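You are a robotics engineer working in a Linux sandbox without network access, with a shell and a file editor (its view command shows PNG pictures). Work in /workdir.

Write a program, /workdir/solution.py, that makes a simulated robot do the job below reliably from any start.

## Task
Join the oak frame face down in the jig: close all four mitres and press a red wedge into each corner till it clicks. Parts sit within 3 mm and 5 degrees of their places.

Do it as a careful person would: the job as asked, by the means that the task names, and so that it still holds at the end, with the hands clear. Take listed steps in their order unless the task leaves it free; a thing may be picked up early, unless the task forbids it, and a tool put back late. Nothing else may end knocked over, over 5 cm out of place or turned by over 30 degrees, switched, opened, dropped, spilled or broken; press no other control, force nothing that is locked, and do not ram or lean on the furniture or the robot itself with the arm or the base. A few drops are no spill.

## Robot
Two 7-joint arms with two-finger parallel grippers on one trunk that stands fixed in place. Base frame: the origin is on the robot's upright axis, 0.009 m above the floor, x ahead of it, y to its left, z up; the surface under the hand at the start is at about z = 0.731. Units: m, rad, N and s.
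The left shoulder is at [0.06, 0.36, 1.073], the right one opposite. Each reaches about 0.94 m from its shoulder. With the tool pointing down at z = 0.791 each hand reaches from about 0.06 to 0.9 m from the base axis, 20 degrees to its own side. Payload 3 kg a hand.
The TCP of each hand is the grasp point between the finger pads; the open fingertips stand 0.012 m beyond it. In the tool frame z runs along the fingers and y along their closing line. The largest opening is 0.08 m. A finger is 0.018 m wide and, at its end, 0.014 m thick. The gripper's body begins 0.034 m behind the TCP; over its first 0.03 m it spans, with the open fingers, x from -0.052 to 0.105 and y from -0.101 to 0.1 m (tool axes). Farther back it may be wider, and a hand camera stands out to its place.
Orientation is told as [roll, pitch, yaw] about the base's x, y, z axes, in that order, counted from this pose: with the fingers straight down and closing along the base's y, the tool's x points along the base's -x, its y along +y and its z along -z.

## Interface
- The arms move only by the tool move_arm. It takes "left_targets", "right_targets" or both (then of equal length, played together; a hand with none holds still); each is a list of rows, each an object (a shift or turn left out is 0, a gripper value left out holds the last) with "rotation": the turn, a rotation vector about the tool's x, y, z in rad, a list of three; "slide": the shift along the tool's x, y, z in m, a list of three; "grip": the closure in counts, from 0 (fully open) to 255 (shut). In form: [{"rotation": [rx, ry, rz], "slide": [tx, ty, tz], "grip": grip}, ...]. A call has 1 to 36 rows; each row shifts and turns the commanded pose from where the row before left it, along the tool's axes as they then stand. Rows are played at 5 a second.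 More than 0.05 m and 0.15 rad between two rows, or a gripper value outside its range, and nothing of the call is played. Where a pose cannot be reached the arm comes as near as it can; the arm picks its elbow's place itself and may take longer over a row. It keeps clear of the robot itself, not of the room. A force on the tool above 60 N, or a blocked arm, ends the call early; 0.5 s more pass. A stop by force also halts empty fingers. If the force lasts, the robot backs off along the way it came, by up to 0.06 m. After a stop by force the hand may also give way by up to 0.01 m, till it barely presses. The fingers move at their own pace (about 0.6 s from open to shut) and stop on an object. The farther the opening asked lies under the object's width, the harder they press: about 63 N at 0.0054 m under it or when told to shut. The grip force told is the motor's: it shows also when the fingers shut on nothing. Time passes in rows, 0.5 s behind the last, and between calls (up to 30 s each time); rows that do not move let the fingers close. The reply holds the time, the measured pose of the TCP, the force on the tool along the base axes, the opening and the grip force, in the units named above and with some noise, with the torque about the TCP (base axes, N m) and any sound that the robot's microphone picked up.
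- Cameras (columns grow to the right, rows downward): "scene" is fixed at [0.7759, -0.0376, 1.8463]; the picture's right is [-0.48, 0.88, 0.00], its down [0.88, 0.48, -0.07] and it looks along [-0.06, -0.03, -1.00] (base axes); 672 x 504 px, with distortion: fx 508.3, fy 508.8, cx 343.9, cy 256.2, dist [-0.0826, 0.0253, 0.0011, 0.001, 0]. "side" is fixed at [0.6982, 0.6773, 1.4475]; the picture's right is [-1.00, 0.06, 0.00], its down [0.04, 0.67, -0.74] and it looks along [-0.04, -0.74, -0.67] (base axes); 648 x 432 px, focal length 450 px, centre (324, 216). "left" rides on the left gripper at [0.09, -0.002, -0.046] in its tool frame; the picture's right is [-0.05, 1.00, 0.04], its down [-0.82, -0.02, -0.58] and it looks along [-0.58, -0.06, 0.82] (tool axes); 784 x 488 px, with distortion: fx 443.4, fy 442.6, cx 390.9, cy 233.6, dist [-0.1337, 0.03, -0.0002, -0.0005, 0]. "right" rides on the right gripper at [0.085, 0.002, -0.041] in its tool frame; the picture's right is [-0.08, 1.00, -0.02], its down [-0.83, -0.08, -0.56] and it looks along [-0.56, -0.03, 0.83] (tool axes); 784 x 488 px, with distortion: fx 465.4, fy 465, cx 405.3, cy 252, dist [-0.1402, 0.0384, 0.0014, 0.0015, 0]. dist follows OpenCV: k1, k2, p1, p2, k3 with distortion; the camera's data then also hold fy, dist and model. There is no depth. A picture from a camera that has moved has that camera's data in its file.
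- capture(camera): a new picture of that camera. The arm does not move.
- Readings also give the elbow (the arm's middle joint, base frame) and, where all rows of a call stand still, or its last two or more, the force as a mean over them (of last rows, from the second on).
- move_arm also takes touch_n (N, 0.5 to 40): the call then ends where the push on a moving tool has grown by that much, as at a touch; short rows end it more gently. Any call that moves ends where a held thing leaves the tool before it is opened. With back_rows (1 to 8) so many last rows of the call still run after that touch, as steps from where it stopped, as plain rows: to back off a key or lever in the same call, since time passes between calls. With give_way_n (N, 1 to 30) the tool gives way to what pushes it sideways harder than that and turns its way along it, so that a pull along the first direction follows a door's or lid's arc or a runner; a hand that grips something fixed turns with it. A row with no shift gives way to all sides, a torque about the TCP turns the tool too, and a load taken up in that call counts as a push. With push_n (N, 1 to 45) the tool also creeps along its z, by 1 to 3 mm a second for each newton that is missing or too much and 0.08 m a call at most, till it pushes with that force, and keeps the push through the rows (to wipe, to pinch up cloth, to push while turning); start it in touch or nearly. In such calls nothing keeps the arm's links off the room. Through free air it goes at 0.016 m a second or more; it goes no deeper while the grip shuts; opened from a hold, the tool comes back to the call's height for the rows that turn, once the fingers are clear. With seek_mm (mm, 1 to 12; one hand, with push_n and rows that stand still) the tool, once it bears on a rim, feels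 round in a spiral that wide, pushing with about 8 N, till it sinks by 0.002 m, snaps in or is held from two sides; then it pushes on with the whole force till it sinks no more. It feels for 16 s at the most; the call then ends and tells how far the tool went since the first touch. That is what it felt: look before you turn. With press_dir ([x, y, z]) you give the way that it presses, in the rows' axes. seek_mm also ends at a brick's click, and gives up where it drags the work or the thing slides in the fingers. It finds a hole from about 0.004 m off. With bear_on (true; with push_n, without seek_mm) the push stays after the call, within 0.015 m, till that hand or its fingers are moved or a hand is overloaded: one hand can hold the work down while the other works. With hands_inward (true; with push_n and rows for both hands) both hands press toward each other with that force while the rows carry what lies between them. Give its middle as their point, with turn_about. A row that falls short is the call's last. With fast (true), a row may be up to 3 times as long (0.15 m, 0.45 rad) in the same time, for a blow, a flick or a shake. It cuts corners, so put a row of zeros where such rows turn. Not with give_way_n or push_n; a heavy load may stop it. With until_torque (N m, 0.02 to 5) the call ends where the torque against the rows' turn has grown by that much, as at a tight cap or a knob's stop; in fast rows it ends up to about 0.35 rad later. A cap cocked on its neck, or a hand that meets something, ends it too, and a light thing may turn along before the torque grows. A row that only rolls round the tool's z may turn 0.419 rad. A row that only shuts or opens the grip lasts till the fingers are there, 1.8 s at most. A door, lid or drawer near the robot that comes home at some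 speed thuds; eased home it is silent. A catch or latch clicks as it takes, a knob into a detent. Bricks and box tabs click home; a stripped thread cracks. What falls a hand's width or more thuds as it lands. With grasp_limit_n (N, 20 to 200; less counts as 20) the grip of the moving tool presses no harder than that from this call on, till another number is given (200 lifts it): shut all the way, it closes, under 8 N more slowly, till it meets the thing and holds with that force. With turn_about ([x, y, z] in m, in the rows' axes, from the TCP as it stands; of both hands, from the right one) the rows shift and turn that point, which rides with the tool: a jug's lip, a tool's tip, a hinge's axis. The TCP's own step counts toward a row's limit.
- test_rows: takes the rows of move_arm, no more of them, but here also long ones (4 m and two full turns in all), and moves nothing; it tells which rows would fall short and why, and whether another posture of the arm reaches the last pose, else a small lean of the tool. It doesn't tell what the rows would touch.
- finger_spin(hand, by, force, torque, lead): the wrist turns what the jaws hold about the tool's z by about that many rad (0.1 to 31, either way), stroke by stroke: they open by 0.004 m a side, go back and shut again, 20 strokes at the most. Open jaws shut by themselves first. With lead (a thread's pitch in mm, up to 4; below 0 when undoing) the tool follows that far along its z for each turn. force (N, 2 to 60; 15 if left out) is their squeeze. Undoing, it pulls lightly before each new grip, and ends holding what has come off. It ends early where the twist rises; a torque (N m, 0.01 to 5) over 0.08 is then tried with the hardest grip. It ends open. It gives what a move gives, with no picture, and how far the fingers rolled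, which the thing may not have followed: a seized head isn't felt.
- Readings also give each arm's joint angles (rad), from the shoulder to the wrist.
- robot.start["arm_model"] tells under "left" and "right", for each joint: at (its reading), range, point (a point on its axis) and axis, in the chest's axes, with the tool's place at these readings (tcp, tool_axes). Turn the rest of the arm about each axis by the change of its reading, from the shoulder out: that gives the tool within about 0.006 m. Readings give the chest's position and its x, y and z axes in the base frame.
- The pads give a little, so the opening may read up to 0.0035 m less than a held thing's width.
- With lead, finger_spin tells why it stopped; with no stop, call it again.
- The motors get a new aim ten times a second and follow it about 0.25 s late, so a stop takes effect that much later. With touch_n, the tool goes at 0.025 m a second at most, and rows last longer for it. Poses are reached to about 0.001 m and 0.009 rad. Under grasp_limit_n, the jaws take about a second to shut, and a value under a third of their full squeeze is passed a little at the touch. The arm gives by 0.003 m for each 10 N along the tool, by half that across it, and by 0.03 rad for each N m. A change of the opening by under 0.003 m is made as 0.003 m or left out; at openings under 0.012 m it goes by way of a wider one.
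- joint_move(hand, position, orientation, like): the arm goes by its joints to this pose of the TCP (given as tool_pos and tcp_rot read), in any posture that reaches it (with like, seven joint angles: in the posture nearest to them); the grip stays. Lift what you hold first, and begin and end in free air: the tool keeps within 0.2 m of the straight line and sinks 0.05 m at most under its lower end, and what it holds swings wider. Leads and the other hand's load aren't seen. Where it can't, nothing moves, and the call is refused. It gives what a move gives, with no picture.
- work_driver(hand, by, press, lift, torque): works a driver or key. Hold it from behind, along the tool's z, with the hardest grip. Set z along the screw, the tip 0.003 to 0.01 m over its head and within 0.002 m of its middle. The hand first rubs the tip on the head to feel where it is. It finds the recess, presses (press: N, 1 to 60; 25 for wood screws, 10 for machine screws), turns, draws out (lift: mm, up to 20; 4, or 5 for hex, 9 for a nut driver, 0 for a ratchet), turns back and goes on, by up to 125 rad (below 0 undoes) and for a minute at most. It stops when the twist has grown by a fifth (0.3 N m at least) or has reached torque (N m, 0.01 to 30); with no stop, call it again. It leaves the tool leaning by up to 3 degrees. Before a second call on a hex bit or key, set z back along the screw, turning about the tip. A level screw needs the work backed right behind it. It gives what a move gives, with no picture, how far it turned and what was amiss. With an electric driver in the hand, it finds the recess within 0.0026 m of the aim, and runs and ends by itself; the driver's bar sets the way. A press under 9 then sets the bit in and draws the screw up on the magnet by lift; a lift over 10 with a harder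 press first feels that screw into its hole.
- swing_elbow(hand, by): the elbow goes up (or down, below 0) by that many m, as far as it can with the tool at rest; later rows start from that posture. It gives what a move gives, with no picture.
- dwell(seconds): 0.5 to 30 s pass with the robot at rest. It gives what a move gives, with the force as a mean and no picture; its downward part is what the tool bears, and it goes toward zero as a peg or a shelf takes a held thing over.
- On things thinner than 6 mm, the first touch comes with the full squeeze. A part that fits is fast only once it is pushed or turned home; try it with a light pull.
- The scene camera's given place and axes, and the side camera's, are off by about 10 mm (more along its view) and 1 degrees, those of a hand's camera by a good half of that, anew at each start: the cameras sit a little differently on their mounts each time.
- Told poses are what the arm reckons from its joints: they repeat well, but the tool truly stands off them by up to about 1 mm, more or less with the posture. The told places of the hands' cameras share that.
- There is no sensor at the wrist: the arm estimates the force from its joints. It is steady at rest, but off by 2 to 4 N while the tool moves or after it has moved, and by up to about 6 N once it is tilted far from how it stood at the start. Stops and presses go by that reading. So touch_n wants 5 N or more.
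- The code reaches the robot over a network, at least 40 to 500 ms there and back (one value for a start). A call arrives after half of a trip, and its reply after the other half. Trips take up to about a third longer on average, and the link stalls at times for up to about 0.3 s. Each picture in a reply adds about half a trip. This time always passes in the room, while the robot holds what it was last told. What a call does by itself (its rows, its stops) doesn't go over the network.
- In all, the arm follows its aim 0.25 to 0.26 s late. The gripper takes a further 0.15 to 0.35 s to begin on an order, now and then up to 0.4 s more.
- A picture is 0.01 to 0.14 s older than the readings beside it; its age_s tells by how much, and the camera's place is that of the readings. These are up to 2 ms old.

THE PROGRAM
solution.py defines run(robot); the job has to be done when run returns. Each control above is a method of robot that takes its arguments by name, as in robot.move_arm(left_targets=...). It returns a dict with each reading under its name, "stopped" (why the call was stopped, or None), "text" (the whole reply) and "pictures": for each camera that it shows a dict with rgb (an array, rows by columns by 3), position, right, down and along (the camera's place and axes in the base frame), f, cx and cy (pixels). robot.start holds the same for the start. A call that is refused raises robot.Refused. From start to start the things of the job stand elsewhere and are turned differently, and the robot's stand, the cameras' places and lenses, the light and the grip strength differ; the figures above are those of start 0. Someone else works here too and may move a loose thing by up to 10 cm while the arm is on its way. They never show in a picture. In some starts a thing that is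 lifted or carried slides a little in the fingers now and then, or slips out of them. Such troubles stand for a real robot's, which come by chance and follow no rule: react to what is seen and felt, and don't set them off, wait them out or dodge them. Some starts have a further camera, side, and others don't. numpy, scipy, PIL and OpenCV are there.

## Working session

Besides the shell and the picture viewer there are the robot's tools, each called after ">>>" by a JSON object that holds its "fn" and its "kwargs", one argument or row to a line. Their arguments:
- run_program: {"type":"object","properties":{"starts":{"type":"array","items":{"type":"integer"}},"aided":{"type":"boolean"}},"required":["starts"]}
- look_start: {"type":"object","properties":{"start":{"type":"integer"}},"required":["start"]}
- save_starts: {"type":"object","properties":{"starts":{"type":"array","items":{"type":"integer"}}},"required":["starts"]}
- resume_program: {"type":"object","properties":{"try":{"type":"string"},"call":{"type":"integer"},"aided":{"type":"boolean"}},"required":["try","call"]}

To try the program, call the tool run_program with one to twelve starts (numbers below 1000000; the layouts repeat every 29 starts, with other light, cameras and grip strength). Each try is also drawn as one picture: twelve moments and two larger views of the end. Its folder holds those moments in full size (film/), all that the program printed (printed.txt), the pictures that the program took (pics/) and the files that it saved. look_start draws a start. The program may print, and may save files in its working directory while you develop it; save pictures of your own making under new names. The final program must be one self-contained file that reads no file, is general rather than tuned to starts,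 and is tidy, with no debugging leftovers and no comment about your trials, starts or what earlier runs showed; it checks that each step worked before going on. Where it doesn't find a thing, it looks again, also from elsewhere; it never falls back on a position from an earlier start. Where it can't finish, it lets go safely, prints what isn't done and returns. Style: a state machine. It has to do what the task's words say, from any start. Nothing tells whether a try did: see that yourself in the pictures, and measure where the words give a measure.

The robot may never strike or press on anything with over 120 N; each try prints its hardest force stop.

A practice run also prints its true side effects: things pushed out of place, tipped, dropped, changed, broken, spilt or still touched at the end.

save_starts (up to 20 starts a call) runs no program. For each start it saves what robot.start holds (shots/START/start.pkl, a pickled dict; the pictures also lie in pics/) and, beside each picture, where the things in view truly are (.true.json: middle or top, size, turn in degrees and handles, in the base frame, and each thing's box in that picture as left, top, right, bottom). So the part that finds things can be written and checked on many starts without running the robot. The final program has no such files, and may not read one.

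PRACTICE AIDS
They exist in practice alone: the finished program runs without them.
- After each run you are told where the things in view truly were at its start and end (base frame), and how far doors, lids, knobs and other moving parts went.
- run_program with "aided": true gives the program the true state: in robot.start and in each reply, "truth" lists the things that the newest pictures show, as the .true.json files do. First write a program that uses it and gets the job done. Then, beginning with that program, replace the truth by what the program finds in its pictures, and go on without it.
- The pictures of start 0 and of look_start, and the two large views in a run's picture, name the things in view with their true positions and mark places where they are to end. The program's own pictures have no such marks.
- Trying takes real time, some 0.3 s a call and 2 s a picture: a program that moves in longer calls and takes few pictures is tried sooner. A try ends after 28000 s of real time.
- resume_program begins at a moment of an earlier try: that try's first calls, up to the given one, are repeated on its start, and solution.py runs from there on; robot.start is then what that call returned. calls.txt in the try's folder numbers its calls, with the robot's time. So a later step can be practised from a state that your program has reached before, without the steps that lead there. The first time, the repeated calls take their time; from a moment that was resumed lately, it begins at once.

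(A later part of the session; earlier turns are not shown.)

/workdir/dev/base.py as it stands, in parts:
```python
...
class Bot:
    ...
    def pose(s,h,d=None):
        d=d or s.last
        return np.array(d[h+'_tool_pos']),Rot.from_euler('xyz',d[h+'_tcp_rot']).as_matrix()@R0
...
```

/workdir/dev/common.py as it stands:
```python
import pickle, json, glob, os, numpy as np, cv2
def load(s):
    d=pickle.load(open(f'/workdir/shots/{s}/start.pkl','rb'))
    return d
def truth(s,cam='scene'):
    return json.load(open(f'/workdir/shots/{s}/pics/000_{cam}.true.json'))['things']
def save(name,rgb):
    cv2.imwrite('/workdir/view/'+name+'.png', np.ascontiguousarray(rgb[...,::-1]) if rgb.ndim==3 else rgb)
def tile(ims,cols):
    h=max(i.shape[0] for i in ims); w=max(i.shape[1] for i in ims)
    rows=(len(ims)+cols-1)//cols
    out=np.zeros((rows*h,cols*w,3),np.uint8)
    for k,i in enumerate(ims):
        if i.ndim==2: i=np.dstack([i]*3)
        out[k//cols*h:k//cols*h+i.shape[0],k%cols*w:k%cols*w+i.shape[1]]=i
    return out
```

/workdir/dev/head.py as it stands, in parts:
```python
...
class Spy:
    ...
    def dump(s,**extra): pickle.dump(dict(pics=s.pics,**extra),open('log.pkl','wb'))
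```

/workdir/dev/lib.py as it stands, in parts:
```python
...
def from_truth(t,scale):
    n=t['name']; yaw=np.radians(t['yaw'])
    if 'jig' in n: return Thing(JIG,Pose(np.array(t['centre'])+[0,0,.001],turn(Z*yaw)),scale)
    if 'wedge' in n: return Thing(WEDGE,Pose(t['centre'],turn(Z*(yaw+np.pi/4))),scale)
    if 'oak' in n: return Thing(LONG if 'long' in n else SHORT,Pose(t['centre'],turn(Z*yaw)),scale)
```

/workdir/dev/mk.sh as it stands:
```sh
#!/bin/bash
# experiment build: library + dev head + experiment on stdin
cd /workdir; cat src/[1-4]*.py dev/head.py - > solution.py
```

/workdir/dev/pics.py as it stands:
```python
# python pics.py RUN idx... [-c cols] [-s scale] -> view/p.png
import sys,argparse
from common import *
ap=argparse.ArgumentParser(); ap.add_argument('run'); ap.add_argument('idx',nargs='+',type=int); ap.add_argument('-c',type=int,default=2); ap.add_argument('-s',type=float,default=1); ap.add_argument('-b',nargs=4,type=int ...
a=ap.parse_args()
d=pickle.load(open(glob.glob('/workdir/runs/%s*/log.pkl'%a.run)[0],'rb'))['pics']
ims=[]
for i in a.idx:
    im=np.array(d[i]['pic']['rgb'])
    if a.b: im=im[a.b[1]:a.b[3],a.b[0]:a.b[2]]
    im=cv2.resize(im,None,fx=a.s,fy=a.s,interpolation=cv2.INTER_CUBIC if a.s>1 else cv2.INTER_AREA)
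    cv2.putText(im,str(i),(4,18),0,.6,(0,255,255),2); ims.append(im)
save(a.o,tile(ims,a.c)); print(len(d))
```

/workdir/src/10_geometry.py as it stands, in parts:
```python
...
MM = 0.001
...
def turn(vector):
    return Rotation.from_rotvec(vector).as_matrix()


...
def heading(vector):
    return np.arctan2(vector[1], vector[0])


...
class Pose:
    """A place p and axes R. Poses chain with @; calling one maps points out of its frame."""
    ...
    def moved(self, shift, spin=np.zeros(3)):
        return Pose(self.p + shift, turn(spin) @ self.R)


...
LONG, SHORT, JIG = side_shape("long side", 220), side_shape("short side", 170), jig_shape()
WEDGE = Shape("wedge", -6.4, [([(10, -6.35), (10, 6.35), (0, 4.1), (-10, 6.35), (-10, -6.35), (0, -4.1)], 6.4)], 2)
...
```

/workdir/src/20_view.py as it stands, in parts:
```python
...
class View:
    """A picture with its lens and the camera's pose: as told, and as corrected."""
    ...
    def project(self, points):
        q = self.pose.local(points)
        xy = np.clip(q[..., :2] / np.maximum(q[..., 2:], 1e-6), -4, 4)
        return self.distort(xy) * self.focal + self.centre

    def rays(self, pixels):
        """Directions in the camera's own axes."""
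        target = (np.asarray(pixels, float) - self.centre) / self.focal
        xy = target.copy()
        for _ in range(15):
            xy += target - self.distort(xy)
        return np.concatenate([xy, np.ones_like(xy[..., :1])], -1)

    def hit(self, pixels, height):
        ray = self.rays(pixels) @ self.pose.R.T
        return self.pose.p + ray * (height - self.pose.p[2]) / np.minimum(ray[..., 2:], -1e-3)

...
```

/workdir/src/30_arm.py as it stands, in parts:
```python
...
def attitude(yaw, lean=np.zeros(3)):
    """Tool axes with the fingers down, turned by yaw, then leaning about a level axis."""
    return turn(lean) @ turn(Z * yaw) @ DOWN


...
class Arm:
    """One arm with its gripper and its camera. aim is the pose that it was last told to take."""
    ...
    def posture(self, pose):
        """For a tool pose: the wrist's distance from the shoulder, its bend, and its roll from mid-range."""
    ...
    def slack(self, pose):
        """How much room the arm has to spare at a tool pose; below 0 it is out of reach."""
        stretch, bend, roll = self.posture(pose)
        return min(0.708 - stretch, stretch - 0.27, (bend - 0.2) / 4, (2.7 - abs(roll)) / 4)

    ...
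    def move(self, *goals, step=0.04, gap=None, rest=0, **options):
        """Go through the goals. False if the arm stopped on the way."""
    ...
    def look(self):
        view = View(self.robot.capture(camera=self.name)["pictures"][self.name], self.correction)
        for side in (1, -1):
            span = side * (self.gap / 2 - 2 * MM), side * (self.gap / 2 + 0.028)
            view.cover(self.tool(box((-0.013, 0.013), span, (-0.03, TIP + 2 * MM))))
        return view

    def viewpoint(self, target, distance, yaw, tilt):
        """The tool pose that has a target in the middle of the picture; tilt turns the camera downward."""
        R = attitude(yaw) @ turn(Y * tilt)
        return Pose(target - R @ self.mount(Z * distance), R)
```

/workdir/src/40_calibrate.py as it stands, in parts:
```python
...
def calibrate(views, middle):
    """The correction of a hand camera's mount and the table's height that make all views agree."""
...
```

>>> {"fn": "run_program", "kwargs": {
  "starts": [4],
  "aided": true
}}

```text
start 4: the program ran to its end; ended at 187 s after 104 calls; force stops 2, the hardest at 60 N; side effects: none; picture: runs/010_start4/film.png
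truly, at the start (base frame, m): frame jig middle [0.611, -0.04, 0.761], turned -4.0 degrees; long oak side middle [0.515, 0.294, 0.769], turned 1.0 degrees; short oak side middle [0.698, -0.287, 0.769], turned -171.0 degrees; long oak side middle [0.557, 0.203, 0.769], turned 29.0 degrees; short oak side middle [0.753, -0.391, 0.769], turned 6.0 degrees; red corner wedge middle [0.555, -0.223, 0.765], turned 153.0 degrees; red corner wedge middle [0.707, -0.234, 0.765], turned -64.0 degrees; red corner wedge middle [0.56, -0.354, 0.765], turned -142.0 degrees; red corner wedge middle [0.541, -0.444, 0.765], turned -137.0 degrees; long side board middle [0.555, 0.277, 0.754], turned -98.0 degrees; short side board middle [0.658, -0.342, 0.754], turned -92.0 degrees
truly, at the end (base frame, m): frame jig middle [0.611, -0.04, 0.761], turned -4.0 degrees; long oak side middle [0.515, 0.294, 0.769], turned 1.0 degrees; short oak side middle [0.698, -0.287, 0.769], turned -171.0 degrees; long oak side middle [0.557, 0.203, 0.769], turned 29.0 degrees; short oak side middle [0.753, -0.391, 0.769], turned 6.0 degrees; red corner wedge middle [0.555, -0.223, 0.765], turned 153.0 degrees; red corner wedge middle [0.707, -0.234, 0.765], turned -64.0 degrees; red corner wedge middle [0.56, -0.354, 0.765], turned -142.0 degrees; red corner wedge middle [0.541, -0.444, 0.765], turned -137.0 degrees; long side board middle [0.555, 0.277, 0.754], turned -98.0 degrees; short side board middle [0.658, -0.342, 0.754], turned -92.0 degrees
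mount [ 86.7   6.8 -41.1] [ 81.8  -4.  -42.6]
[0. 1. 0.] 0 0.02 12.3 0.3 | [0. 1. 0.] 10 0.02 13.3 9.8 | [0. 1. 0.] 20 0.02 14.4 19.8 | [0. 1. 0.] 25 0.02 14.7 25.3 | [0. 1. 0.] 30 0.02 14.8 29.7 | [0. 1. 0.] 35 0.02 15.0 34.9 | [0. 1. 0.] 40 0.02 14.7 39.9 | [0. 1. 0.] 45 0.02 15.0 45.1 | [0. 1. 0.] 50 0.02 14.4 50.2 | [0. 1. 0.] 55 0.02 16.5 54.8 | [0. 1. 0.] 60 0.02 22.6 60.0 | [0. 1. 0.] -10 0.02 13.5 10.0 | [0. 1. 0.] -20 0.02 14.4 19.9 | [0. 1. 0.] -25 0.02 14.7 25.2 | [0. 1. 0.] -30 0.02 15.0 30.0 | [0. 1. 0.] -35 0.02 14.8 34.7 | [0. 1. 0.] -40 0.02 23.6 40.0 | [1. 0. 0.] 10 0.0 14.1 9.7 | [1. 0. 0.] 20 0.0 16.1 20.0 | [1. 0. 0.] 25 0.0 16.7 25.2 | [1. 0. 0.] 30 0.0 17.1 29.7 | [1. 0. 0.] 35 0.0 24.0 34.7 | [1. 0. 0.] 10 0.05 18.9 10.0 | [1. 0. 0.] 20 0.05 24.6 19.9 | [1. 0. 0.] 30 0.05 30.2 30.2 |
```

```bash
cd /workdir/dev; python pics.py 010 0 1; tail -48 ../runs/010_start4/log.txt | grep -v -E "^(left_|right_|chest|t:)" | cut -c1-260
```

```text
2
  #80 t=154.0 move r 2 {'touch_n': 6} p [370.1 -79.8 773.8] r [-19.88   0.29   0.  ] F [0.1, -0.5, 0.5] T [0.03, 0.04, 0.02] gap 49.7 0N stopped in row 2 (right hand): TOUCH {'stops so far': '1, the hardest at 60 N'}
  #81 t=154.9 move r 2  p [369.7 -80.6 824.5] r [-19.88   0.29   0.  ] F [0.4, 0.7, -1.0] T [-0.05, 0.08, -0.03] gap 49.7 0N  {'stops so far': '1, the hardest at 60 N'}
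  #82 t=155.9 move r 2  p [370.4 -80.2 824.6] r [-30.42  -0.17  -0.17] F [1.5, -0.5, -1.9] T [0.0, 0.21, -0.13] gap 49.7 0N  {'stops so far': '1, the hardest at 60 N'}
  #83 t=158.6 move r 2 {'touch_n': 6} p [370.5 -80.1 779.4] r [-30.19  -0.11  -0.11] F [1.8, -0.8, -0.1] T [0.15, 0.26, -0.15] gap 49.7 0N stopped in row 2 (right hand): TOUCH {'stops so far': '1, the hardest at 60 N'}
  #84 t=159.6 move r 2  p [399.3 -80.1 824.4] r [-30.19  -0.11  -0.11] F [0.2, 0.5, -1.0] T [0.07, 0.14, -0.04] gap 49.7 0N  {'stops so far': '1, the hardest at 60 N'}
  #85 t=160.9 move r 4  p [399.9 -79.5 769.1] r [-0.17 -0.06  0.29] F [-0.4, -0.9, 0.1] T [0.07, -0.03, 0.08] gap 0.0 27N  {'stops so far': '1, the hardest at 60 N'}
  #86 t=162.2 move r 1 {'touch_n': 6} p [400.3 -80.3 761.4] r [-0.17  0.    0.23] F [-0.3, -0.4, -0.1] T [0.16, -0.1, 0.0] gap 0.0 27N stopped in row 1 (right hand): TOUCH {'stops so far': '1, the hardest at 60 N'}
  #87 t=164.6 move r 9 {'push_n': 20} p [400.3 -80.4 761.3] r [-0.11  0.    0.29] F [-4.88, -5.55, 18.89] T [0.2, 0.04, -0.01] gap 0.0 27N  {'stops so far': '1, the hardest at 60 N'}
right joints allow a turn about the tool's z of: [2.269, -5.236]
stops so far: 1, the hardest at 60 N
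  #88 t=167.1 dwel r 0 {'seconds': 2} p [400.3 -80.3 761.3] r [-0.11  0.    0.29] F [-4.85, -5.67, 19.28] T [0.2, 0.05, 0.0] gap 0.0 28N  {'stops so far': '1, the hardest at 60 N'}
  #89 t=168.3 move r 3  p [400.3 -80.3 761.3] r [-0.11  0.    0.29] F [-4.85, -5.65, 19.27] T [0.2, 0.04, 0.01] gap 0.0 27N  {'stops so far': '1, the hardest at 60 N'}
  #90 t=169.4 move r 3  p [400.4 -80.3 761.3] r [-0.11  0.    0.29] F [-2.79, -3.46, 12.32] T [0.14, 0.03, -0.01] gap 0.0 28N  {'stops so far': '1, the hardest at 60 N'}
  #91 t=170.6 move r 3  p [400.4 -80.3 761.3] r [-0.17 -0.06  0.29] F [-0.97, -1.41, 4.25] T [0.12, -0.03, -0.01] gap 0.0 27N  {'stops so far': '1, the hardest at 60 N'}
  #92 t=171.8 move r 3  p [400.2 -80.4 763.4] r [-0.29 -0.06  0.29] F [-0.93, 0.27, -1.28] T [0.0, -0.21, -0.05] gap 0.0 27N  {'stops so far': '1, the hardest at 60 N'}
  #93 t=172.9 move r 3  p [400.4 -80.1 766.6] r [-0.29 -0.06  0.29] F [0.21, -0.11, -0.91] T [-0.05, 0.05, -0.04] gap 0.0 27N  {'stops so far': '1, the hardest at 60 N'}
  #94 t=174.1 move r 3  p [400.4 -80.1 768.7] r [-0.29 -0.06  0.29] F [-1.06, 1.16, -2.32] T [-0.09, -0.14, 0.08] gap 0.0 27N  {'stops so far': '1, the hardest at 60 N'}
  #95 t=175.7 dwel r 0 {'seconds': 1} p [400.4 -80.1 768.7] r [-0.29 -0.06  0.29] F [-1.06, 1.24, -2.33] T [-0.08, -0.15, 0.08] gap 0.0 28N  {'stops so far': '1, the hardest at 60 N'}
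  #96 t=176.9 move r 1 {'touch_n': 10} p [400.5 -81.  761.4] r [-0.29 -0.06  0.23] F [-0.8, -0.5, 0.5] T [0.0, 0.0, 0.06] gap 0.0 26N stopped in row 1 (right hand): TOUCH {'stops so far': '1, the hardest at 60 N'}
  #97 t=178.4 dwel r 0 {'seconds': 1} p [400.5 -80.9 761.4] r [-0.29 -0.06  0.29] F [-0.4, 0.05, -0.34] T [0.0, -0.02, 0.05] gap 0.0 27N  {'stops so far': '1, the hardest at 60 N'}
  #98 t=179.2 move r 1  p [400.  -80.6 771.2] r [-0.17 -0.06  0.29] F [0.1, 0.2, -0.1] T [0.07, 0.01, -0.15] gap 0.0 27N  {'stops so far': '1, the hardest at 60 N'}
  #99 t=180.7 move r 1 {'touch_n': 20} p [400.1 -80.7 761.2] r [-0.17  0.    0.23] F [-0.6, 0.6, -0.1] T [-0.01, 0.01, -0.06] gap 0.0 27N stopped in row 1 (right hand): TOUCH {'stops so far': '1, the hardest at 60 N'}
  #100 t=182.3 dwel r 0 {'seconds': 1} p [400.3 -80.6 761.3] r [-0.29 -0.06  0.29] F [-0.58, 0.32, -0.1] T [-0.05, -0.03, -0.04] gap 0.0 28N  {'stops so far': '1, the hardest at 60 N'}
  #101 t=183.0 move r 1  p [399.9 -80.4 770.7] r [-0.29 -0.06  0.29] F [-0.1, -0.3, -1.3] T [0.26, -0.06, -0.05] gap 0.0 27N  {'stops so far': '1, the hardest at 60 N'}
  #102 t=184.3 move r 1 {'touch_n': 35} p [400.2 -81.4 761.5] r [-0.29  0.    0.23] F [1.5, -1.4, 0.6] T [0.13, 0.19, 0.03] gap 0.0 0N stopped in row 1 (right hand): the force on the tool passed its limit at 60 N (the readings are from after the stop); the com
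  #103 t=185.8 dwel r 0 {'seconds': 1} p [400.3 -80.6 761.4] r [-0.17 -0.06  0.23] F [0.91, 0.46, 0.63] T [-0.08, 0.12, 0.05] gap 0.0 0N  {'stops so far': '2, the hardest at 60 N'}
  #104 t=186.6 move r 1  p [399.9 -80.7 770.6] r [-0.17 -0.06  0.29] F [-0.4, -1.0, -1.0] T [0.0, -0.02, 0.01] gap 0.0 0N  {'stops so far': '2, the hardest at 60 N'}
```

View /workdir/view/p.png

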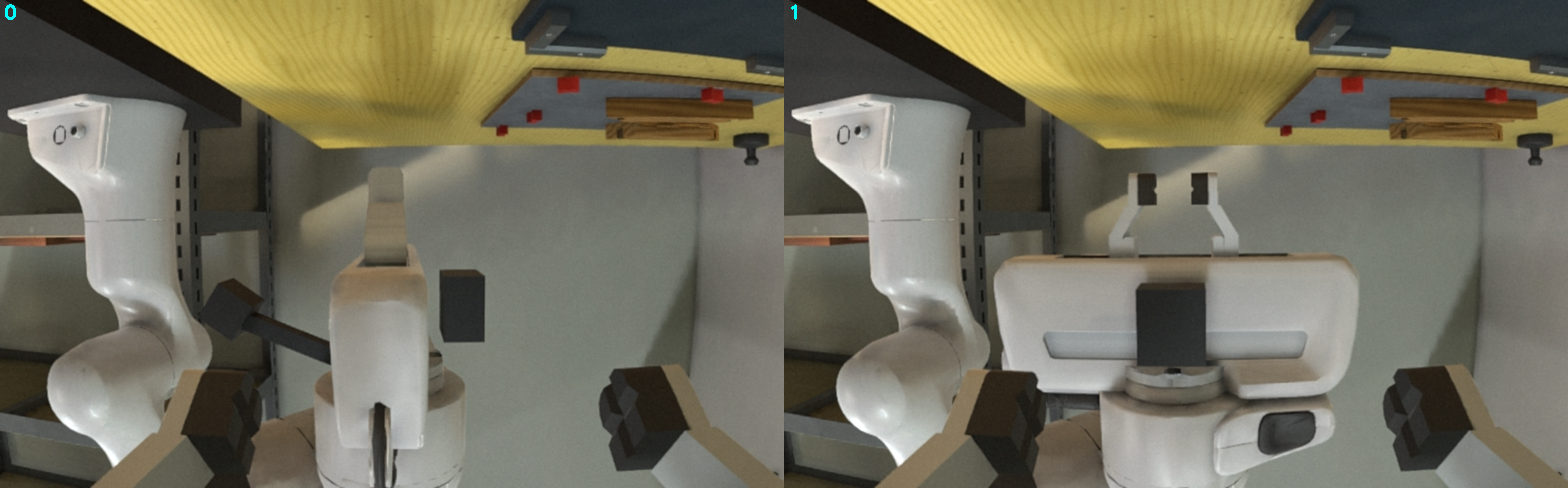

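```bash
cd /workdir/dev; grep -m1 -B2 "60 N" ../runs/010_start4/log.txt | cut -c1-300; cat > r1.py <<'E'
from lib import *
class R: pass
for s in range(29):
    r=R(); r.start=load(s); A=[Arm(r,h) for h in ('left','right')]
    tr={}
    for cam in ('scene','side','left','right'):
        for t in truth(s,cam): tr[tuple(t['centre'])]=t
    tr=list(tr.values()); j=[t for t in tr if 'jig' in t['name']][0]; sc=j['size'][0]/.26; jig=from_truth(j,sc)
    def need(pose,shape):
        best=-1
        for lean in (0,10,20,30,40,45):
            for l in ((lean,-lean) if lean<=20 else (lean,)):
                for y in ((0,np.pi) if shape is not WEDGE else (0,np.pi/2,np.pi,-np.pi/2)):
                    for d in ((0,) if shape is WEDGE else (0,.025,-.025) if shape is SHORT else (0,.045,-.045)):
                        for a in A: best=max(best,a.slack(pose@Pose([d,0,.012],attitude(y)@turn(Y*np.radians(l)))))
            if best>0: return '%d'%lean
        return 'X%.0f'%(best*1000)
    seats=[(Pose(np.array([0,-67,11])*MM*sc),LONG),(Pose(np.array([0,67,11])*MM*sc),LONG),(Pose(np.array([92,0,11])*MM*sc,turn(Z*np.pi/2)),SHORT),(Pose(np.array([-92,0,11])*MM*sc,turn(Z*np.pi/2)),SHORT)]
    seats+=[(Pose(np.array([95*sx,70*sy,16])*MM*sc,turn(Z*heading([sx,-sy]))),WEDGE) for sx in (1,-1) for sy in (1,-1)]
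    T=[from_truth(t,sc) for t in tr if 'oak' in t['name']]; W=[from_truth(t,sc) for t in tr if 'wedge' in t['name']]
    P=np.array([t.pose.p-jig.pose.p for t in T+W])
    print(s,jig.pose.p[:2],j['yaw'],'seats',*[need(jig.pose@p,sh) for p,sh in seats],'| sides',*[need(t.pose,t.shape) for t in T],'| wedges',*[need(t.pose,t.shape) for t in W],'  ',P.min(0)[:2],P.max(0)[:2])
E
python r1.py; python - <<'E'
from lib import *
ims=[]
for s in (4,19,13,16):
    d=load(s)
    j=[t for t in truth(s) if 'jig' in t['name']][0]
    for cam in ('scene','side'):
        v=View(d['pictures'][cam]); im=v.rgb.astype(np.uint8).copy()
        for dz,col in ((0,(0,255,255)),):
            for x in np.arange(-.4,.5,.1):
                for y in np.arange(-.7,.8,.1):
                    u=v.project(np.array([j['centre'][0]+x,j['centre'][1]+y,j['foot_top_z'][0]+dz])); cv2.circle(im,tuple(u.astype(int)),2,(255,0,0) if min(abs(x),abs(y))<.01 else col,-1)
        ims.append(cv2.resize(im,None,fx=.72,fy=.72,interpolation=cv2.INTER_AREA))
save('a',tile(ims,4))
E
```

```text
  #24 t=50.0 move r 2  p [369.1 -80.9 824.3] r [ -0.17  29.68 -73.11] F [0.8, 0.7, -1.0] T [0.0, -0.12, 0.16] gap 19.9 0N  
  #25 t=50.8 move r 1  p [370.3 -79.7 824.2] r [ -0.17  34.89 -72.88] F [-0.3, 0.5, -1.1] T [0.04, -0.3, 0.04] gap 19.9 0N  
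  #26 t=54.1 move r 2 {'touch_n': 6} p [369.7 -80.2 764.2] r [ -0.29  34.89 -72.99] F [0.4, 1.3, -1.4] T [0.07, -0.05, 0.08] gap 19.9 0N stopped in row 2 (right hand): the force on the tool passed its limit at 60 N (the readings are from after the stop); the commanded pose is now the measured one {'
0 [ 0.73 -0.06] 152.0 seats 0 0 0 0 0 0 0 20 | sides 0 0 0 X-73 | wedges 0 0 0 0    [-0.03 -0.36] [0.19 0.38]
1 [ 0.71 -0.12] 89.0 seats 0 0 0 0 0 0 0 0 | sides 0 0 0 0 | wedges 0 0 0 0    [-0.08 -0.38] [0.06 0.39]
2 [ 0.67 -0.21] 175.0 seats 0 0 0 0 0 0 0 0 | sides 0 0 0 0 | wedges 0 0 0 0    [-0.13 -0.4 ] [0.02 0.36]
3 [0.68 0.01] 81.0 seats 0 0 0 0 0 0 0 0 | sides 0 0 0 0 | wedges 0 0 0 0    [-0.02 -0.41] [0.17 0.31]
4 [ 0.61 -0.04] -4.0 seats 0 0 0 0 0 0 0 0 | sides 0 0 0 0 | wedges 0 0 0 0    [-0.1 -0.4] [0.14 0.33]
5 [ 0.61 -0.  ] -83.0 seats 0 0 0 0 0 0 0 0 | sides 0 0 0 0 | wedges 0 0 0 0    [-0.04 -0.41] [0.15 0.38]
6 [ 0.59 -0.15] 76.0 seats 0 0 0 0 0 0 0 0 | sides 0 0 0 0 | wedges 0 0 0 0    [-0.05 -0.41] [0.15 0.35]
7 [ 0.72 -0.  ] -15.0 seats 0 0 10 0 20 0 0 0 | sides 0 0 0 0 | wedges 0 0 0 0    [-0.17 -0.39] [0.15 0.34]
8 [ 0.76 -0.1 ] -82.0 seats 0 X-1 0 0 10 0 20 0 | sides 0 0 0 0 | wedges 0 10 0 0    [-0.03 -0.38] [0.09 0.39]
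9 [ 0.66 -0.06] -96.0 seats 0 0 0 0 0 0 0 0 | sides 0 0 0 0 | wedges 0 0 0 0    [-0.03 -0.41] [0.12 0.38]
10 [ 0.67 -0.1 ] -92.0 seats 0 0 0 0 0 0 0 0 | sides 0 0 0 0 | wedges 0 0 0 0    [-0.07 -0.41] [0.1  0.36]
11 [ 0.73 -0.04] -73.0 seats 0 10 0 0 10 0 0 0 | sides 0 0 0 0 | wedges 0 0 0 0    [-0.12 -0.29] [0.12 0.37]
12 [ 0.65 -0.02] -91.0 seats 0 0 0 0 0 0 0 0 | sides 0 0 0 0 | wedges 0 0 0 0    [-0.11 -0.38] [0.14 0.35]
13 [ 0.75 -0.18] -174.0 seats 0 0 0 X-14 0 0 10 20 | sides 0 0 0 0 | wedges 0 0 0 0    [-0.14 -0.31] [0.05 0.39]
14 [ 0.67 -0.07] -76.0 seats 0 0 0 0 0 0 0 0 | sides 0 0 0 0 | wedges 0 0 0 0    [-0.12 -0.41] [0.14 0.35]
15 [ 0.63 -0.18] -85.0 seats 0 0 0 0 0 0 0 0 | sides 0 0 0 0 | wedges 0 0 0 0    [-0.01 -0.34] [0.12 0.38]
16 [ 0.57 -0.2 ] 13.0 seats 0 0 0 0 0 0 0 0 | sides 0 0 0 0 | wedges 0 0 10 0    [ 0.   -0.38] [0.25 0.38]
17 [ 0.63 -0.04] -164.0 seats 0 0 0 0 0 0 0 0 | sides 0 0 0 0 | wedges 0 0 0 0    [-0.08 -0.37] [0.15 0.3 ]
18 [ 0.68 -0.18] -82.0 seats 0 0 0 0 0 0 0 0 | sides 0 0 0 0 | wedges 0 0 0 0    [-0.06 -0.36] [0.15 0.39]
19 [ 0.71 -0.04] -93.0 seats 0 0 0 0 0 0 0 0 | sides 0 0 0 0 | wedges 10 0 0 0    [-0.14 -0.36] [0.13 0.29]
20 [ 0.71 -0.12] -16.0 seats 0 0 0 0 10 0 0 0 | sides 0 0 0 0 | wedges 0 0 0 0    [-0.14 -0.38] [0.07 0.38]
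21 [ 0.67 -0.06] 12.0 seats 0 0 0 0 0 0 0 0 | sides 0 0 0 0 | wedges 0 0 0 0    [-0.1 -0.4] [0.09 0.3 ]
22 [ 0.63 -0.21] -104.0 seats 0 0 0 0 0 0 0 0 | sides 0 0 0 0 | wedges 0 0 0 0    [-0.07 -0.37] [0.12 0.38]
23 [ 0.64 -0.17] -24.0 seats 0 0 0 0 0 0 0 0 | sides 0 0 0 0 | wedges 0 0 0 0    [-0.1  -0.34] [0.14 0.39]
24 [ 0.62 -0.2 ] -167.0 seats 0 0 0 0 0 0 0 0 | sides 0 0 0 0 | wedges 0 0 0 0    [-0.02 -0.39] [0.24 0.43]
25 [ 0.69 -0.06] -180.0 seats 0 0 0 0 0 0 0 10 | sides 0 0 0 0 | wedges 0 0 0 0    [-0.12 -0.38] [0.1  0.36]
26 [ 0.71 -0.14] -173.0 seats 0 0 0 0 0 0 0 10 | sides 0 0 0 0 | wedges 0 10 0 0    [-0.12 -0.37] [0.12 0.42]
27 [ 0.68 -0.04] -167.0 seats 0 0 0 0 0 0 0 0 | sides 0 0 0 10 | wedges 0 0 0 0    [-0.08 -0.37] [0.18 0.43]
28 [ 0.77 -0.08] -85.0 seats 0 X-20 0 0 10 0 20 0 | sides 0 0 0 0 | wedges 0 0 0 0    [-0.1  -0.37] [0.1  0.34]
```

View /workdir/view/a.png

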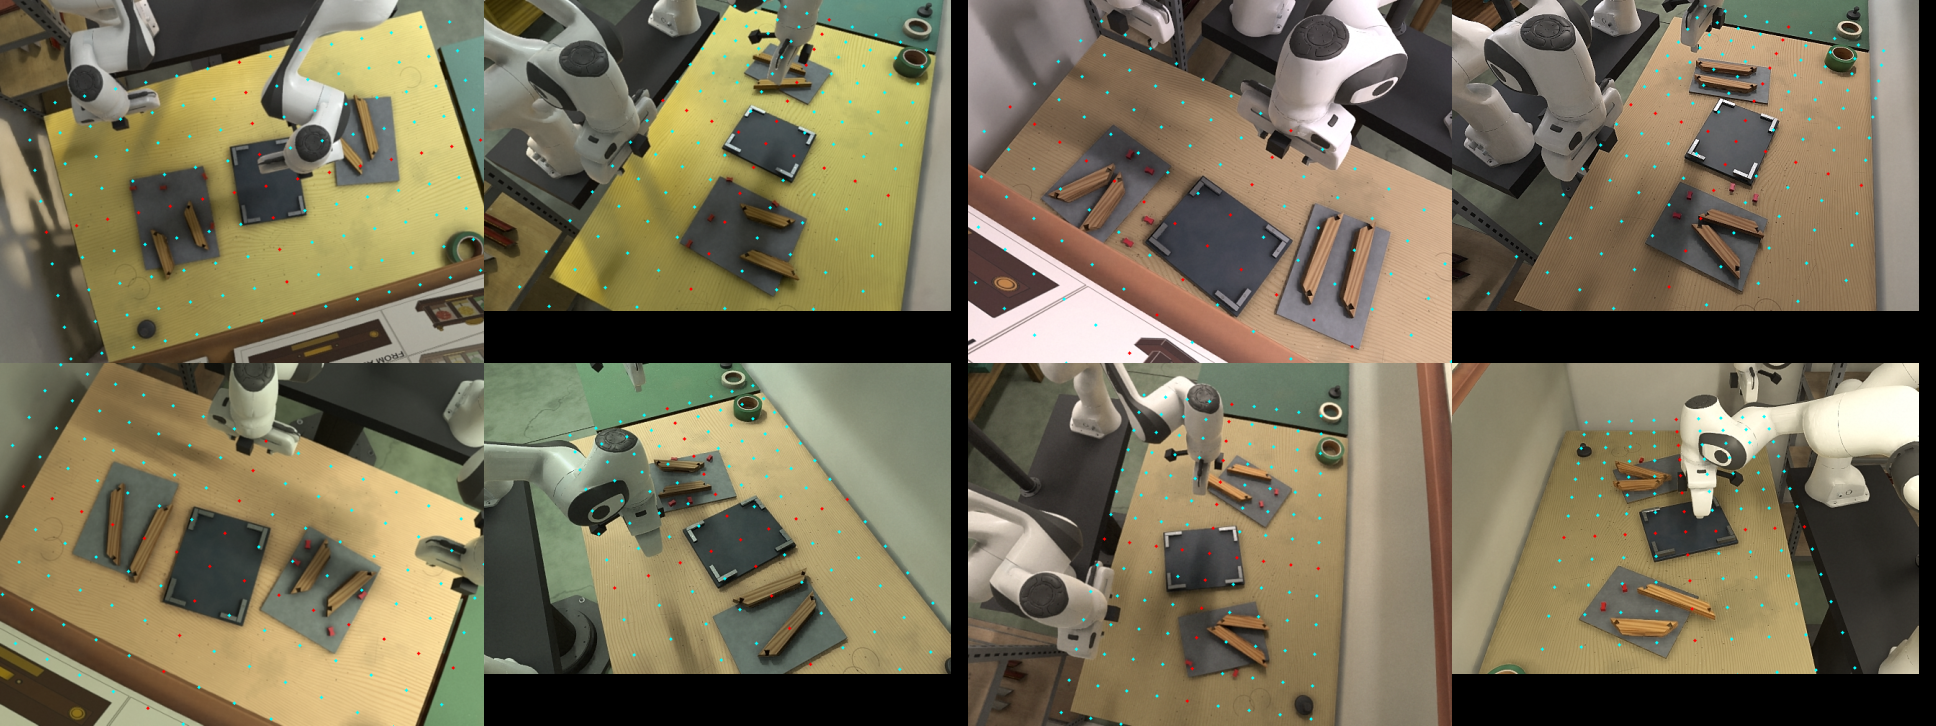

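```bash
cd /workdir/dev; python - <<'E'
from lib import *
d=load(13); j=[t for t in truth(13) if 'jig' in t['name']][0]
a=View(d['pictures']['scene']); b=View(d['pictures']['side'])
ra=a.pose.R@a.rays(np.array([150,675-363])/.72); rb=b.pose.R@b.rays(np.array([1428-968,520-363])/.72)
print(a.pose.p,b.pose.p)
d=load(16); j16=[t for t in truth(16) if 'jig' in t['name']][0]
a=View(d['pictures']['scene']); b=View(d['pictures']['side'])
ra=a.pose.R@a.rays(np.array([1422-968,520-363])/.72); rb=b.pose.R@b.rays(np.array([1462-1452,385-363])/.72)
t=np.linalg.solve(np.array([ra[::2],-rb[::2]]).T,(b.pose.p-a.pose.p)[::2]); print(a.pose.p+t[0]*ra-j16['centre'],a.pose.p,b.pose.p)
# shelf front edge from the scene cameras of several starts, relative to the jig
for s,u in ((4,(400,285)),(19,(1100-968,255)),(13,(150,675-363)),(16,(1422-968,520-363))):
    d=load(s); j=[t for t in truth(s) if 'jig' in t['name']][0]; a=View(d['pictures']['scene'])
    print(s,[(a.hit(np.array(u)/.72,j['centre'][2]+h)-j['centre'])[0].round(3) for h in (.3,.4,.5,.6,.7,.8)])
E
cd /workdir; cat > dev/e_col.py <<'E'
def vantage(arm, target, distance, along=None, base=0.0):
    def cost(pose):
        camera = pose @ arm.mount
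        askew = 0 if along is None else 1 - abs(camera.R[:, 0] @ along)
        return 2 * np.arccos(-camera.R[2, 2]) + askew + 0.15 * abs(arm.posture(pose)[2] - arm.posture(arm.aim)[2])
    poses = [arm.viewpoint(target, distance, yaw, tilt) for yaw in np.arange(16) * np.pi / 8 for tilt in (0.2, 0.5, 0.8)]
    for pose in sorted(poses, key=cost):
        pair = [pose.moved(k * base * distance * pose.R[:, 1]) for k in ((1, -1) if base else (0,))]
        if all(arm.slack(p) > 0.01 and p.p[2]>TZ+.06 and p(-Z*.25)[1]>JP[1]-.45 and p(-Z*.25)[0]<JP[0]+.15 for p in pair):
            return pair
    return []
def run(robot):
    robot=Spy(robot); out={'tags':{}}
    try: go(robot,out)
    finally: robot.dump(**out)
def go(robot,out):
    global TZ,JP
    A={h:Arm(robot,h) for h in ('left','right')}
    for a in A.values():
        a.park=Pose([.33,a.side*.42,1.0],attitude(0)); a.move(a.park)
    robot.capture(camera='scene')
    tr=robot.truth; s=tr[0]['size'][0]/.26; TZ=tr[0]['foot_top_z'][0]
    T=[from_truth(t,s) for t in tr if 'board' not in t['name']]
    jig=T[0]; JP=jig.pose.p
    def shoot(a,poses,tag):
        V=[]
        for P in poses:
            if not a.move(P,rest=2): print('stop',tag,end=' ')
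            V.append(a.look()); out['tags'][len(robot.pics)-1]=tag
        if not V: print('none',tag,end=' ')
        return V
    for h,a in A.items():
        mid=np.array([JP[0]-.15,JP[1]+a.side*.1,.74])
        az=heading(mid-a.shoulder)-a.side*np.pi/4
        P=[a.viewpoint(mid,d,az+roll,tilt) for roll,tilt,d in ((-2.3,0,.2),(-1.6,.3,.3),(-.8,.6,.28),(-.8,0,.19),(0,.3,.34),(.8,.6,.19),(.8,0,.28),(1.6,.4,.3),(2.3,0,.2))]
        V=shoot(a,[p for p in P if a.slack(p)>0],'cal')
        try:
            a.correction,z=calibrate(V,mid); print('%.1f'%((z-TZ)*1000),end=' ')
            out[h]=(a.correction.p,a.correction.R,z)
        except Setback as e: print(e)
        shoot(a,vantage(a,JP,.32,jig.pose.R[:,0],.2),'jig')
        for dx in (-.12,.02,.16):
            shoot(a,vantage(a,JP+[dx,a.side*.32,0],.4,Y),'survey')
        for t in T[1:]:
            if (t.pose.p[1]>0)==(a.side>0):
                shoot(a,vantage(a,t.pose.p,.16,None,.25) if t.shape is WEDGE else vantage(a,t.pose.p,.25,t.pose.R[:,0],.2),(t.shape.name,tuple(t.pose.p)))
        a.move(a.aim.moved(Z*.08),a.park)
E
dev/mk.sh < dev/e_col.py; df -h /workdir | tail -1
```

```text
[ 0.86 -0.04  1.85] [ 0.46 -0.67  1.68]
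[ 0.01 -0.33  1.07] [ 0.61 -0.51  1.77] [0.63 0.78 1.76]
4 [np.float64(0.322), np.float64(0.301), np.float64(0.281), np.float64(0.26), np.float64(0.24), np.float64(0.219)]
19 [np.float64(0.186), np.float64(0.191), np.float64(0.196), np.float64(0.201), np.float64(0.205), np.float64(0.21)]
13 [np.float64(0.262), np.float64(0.243), np.float64(0.224), np.float64(0.205), np.float64(0.186), np.float64(0.167)]
16 [np.float64(0.58), np.float64(0.505), np.float64(0.431), np.float64(0.357), np.float64(0.283), np.float64(0.208)]
/dev/vda        252G  2.2G   79G   3% /
```

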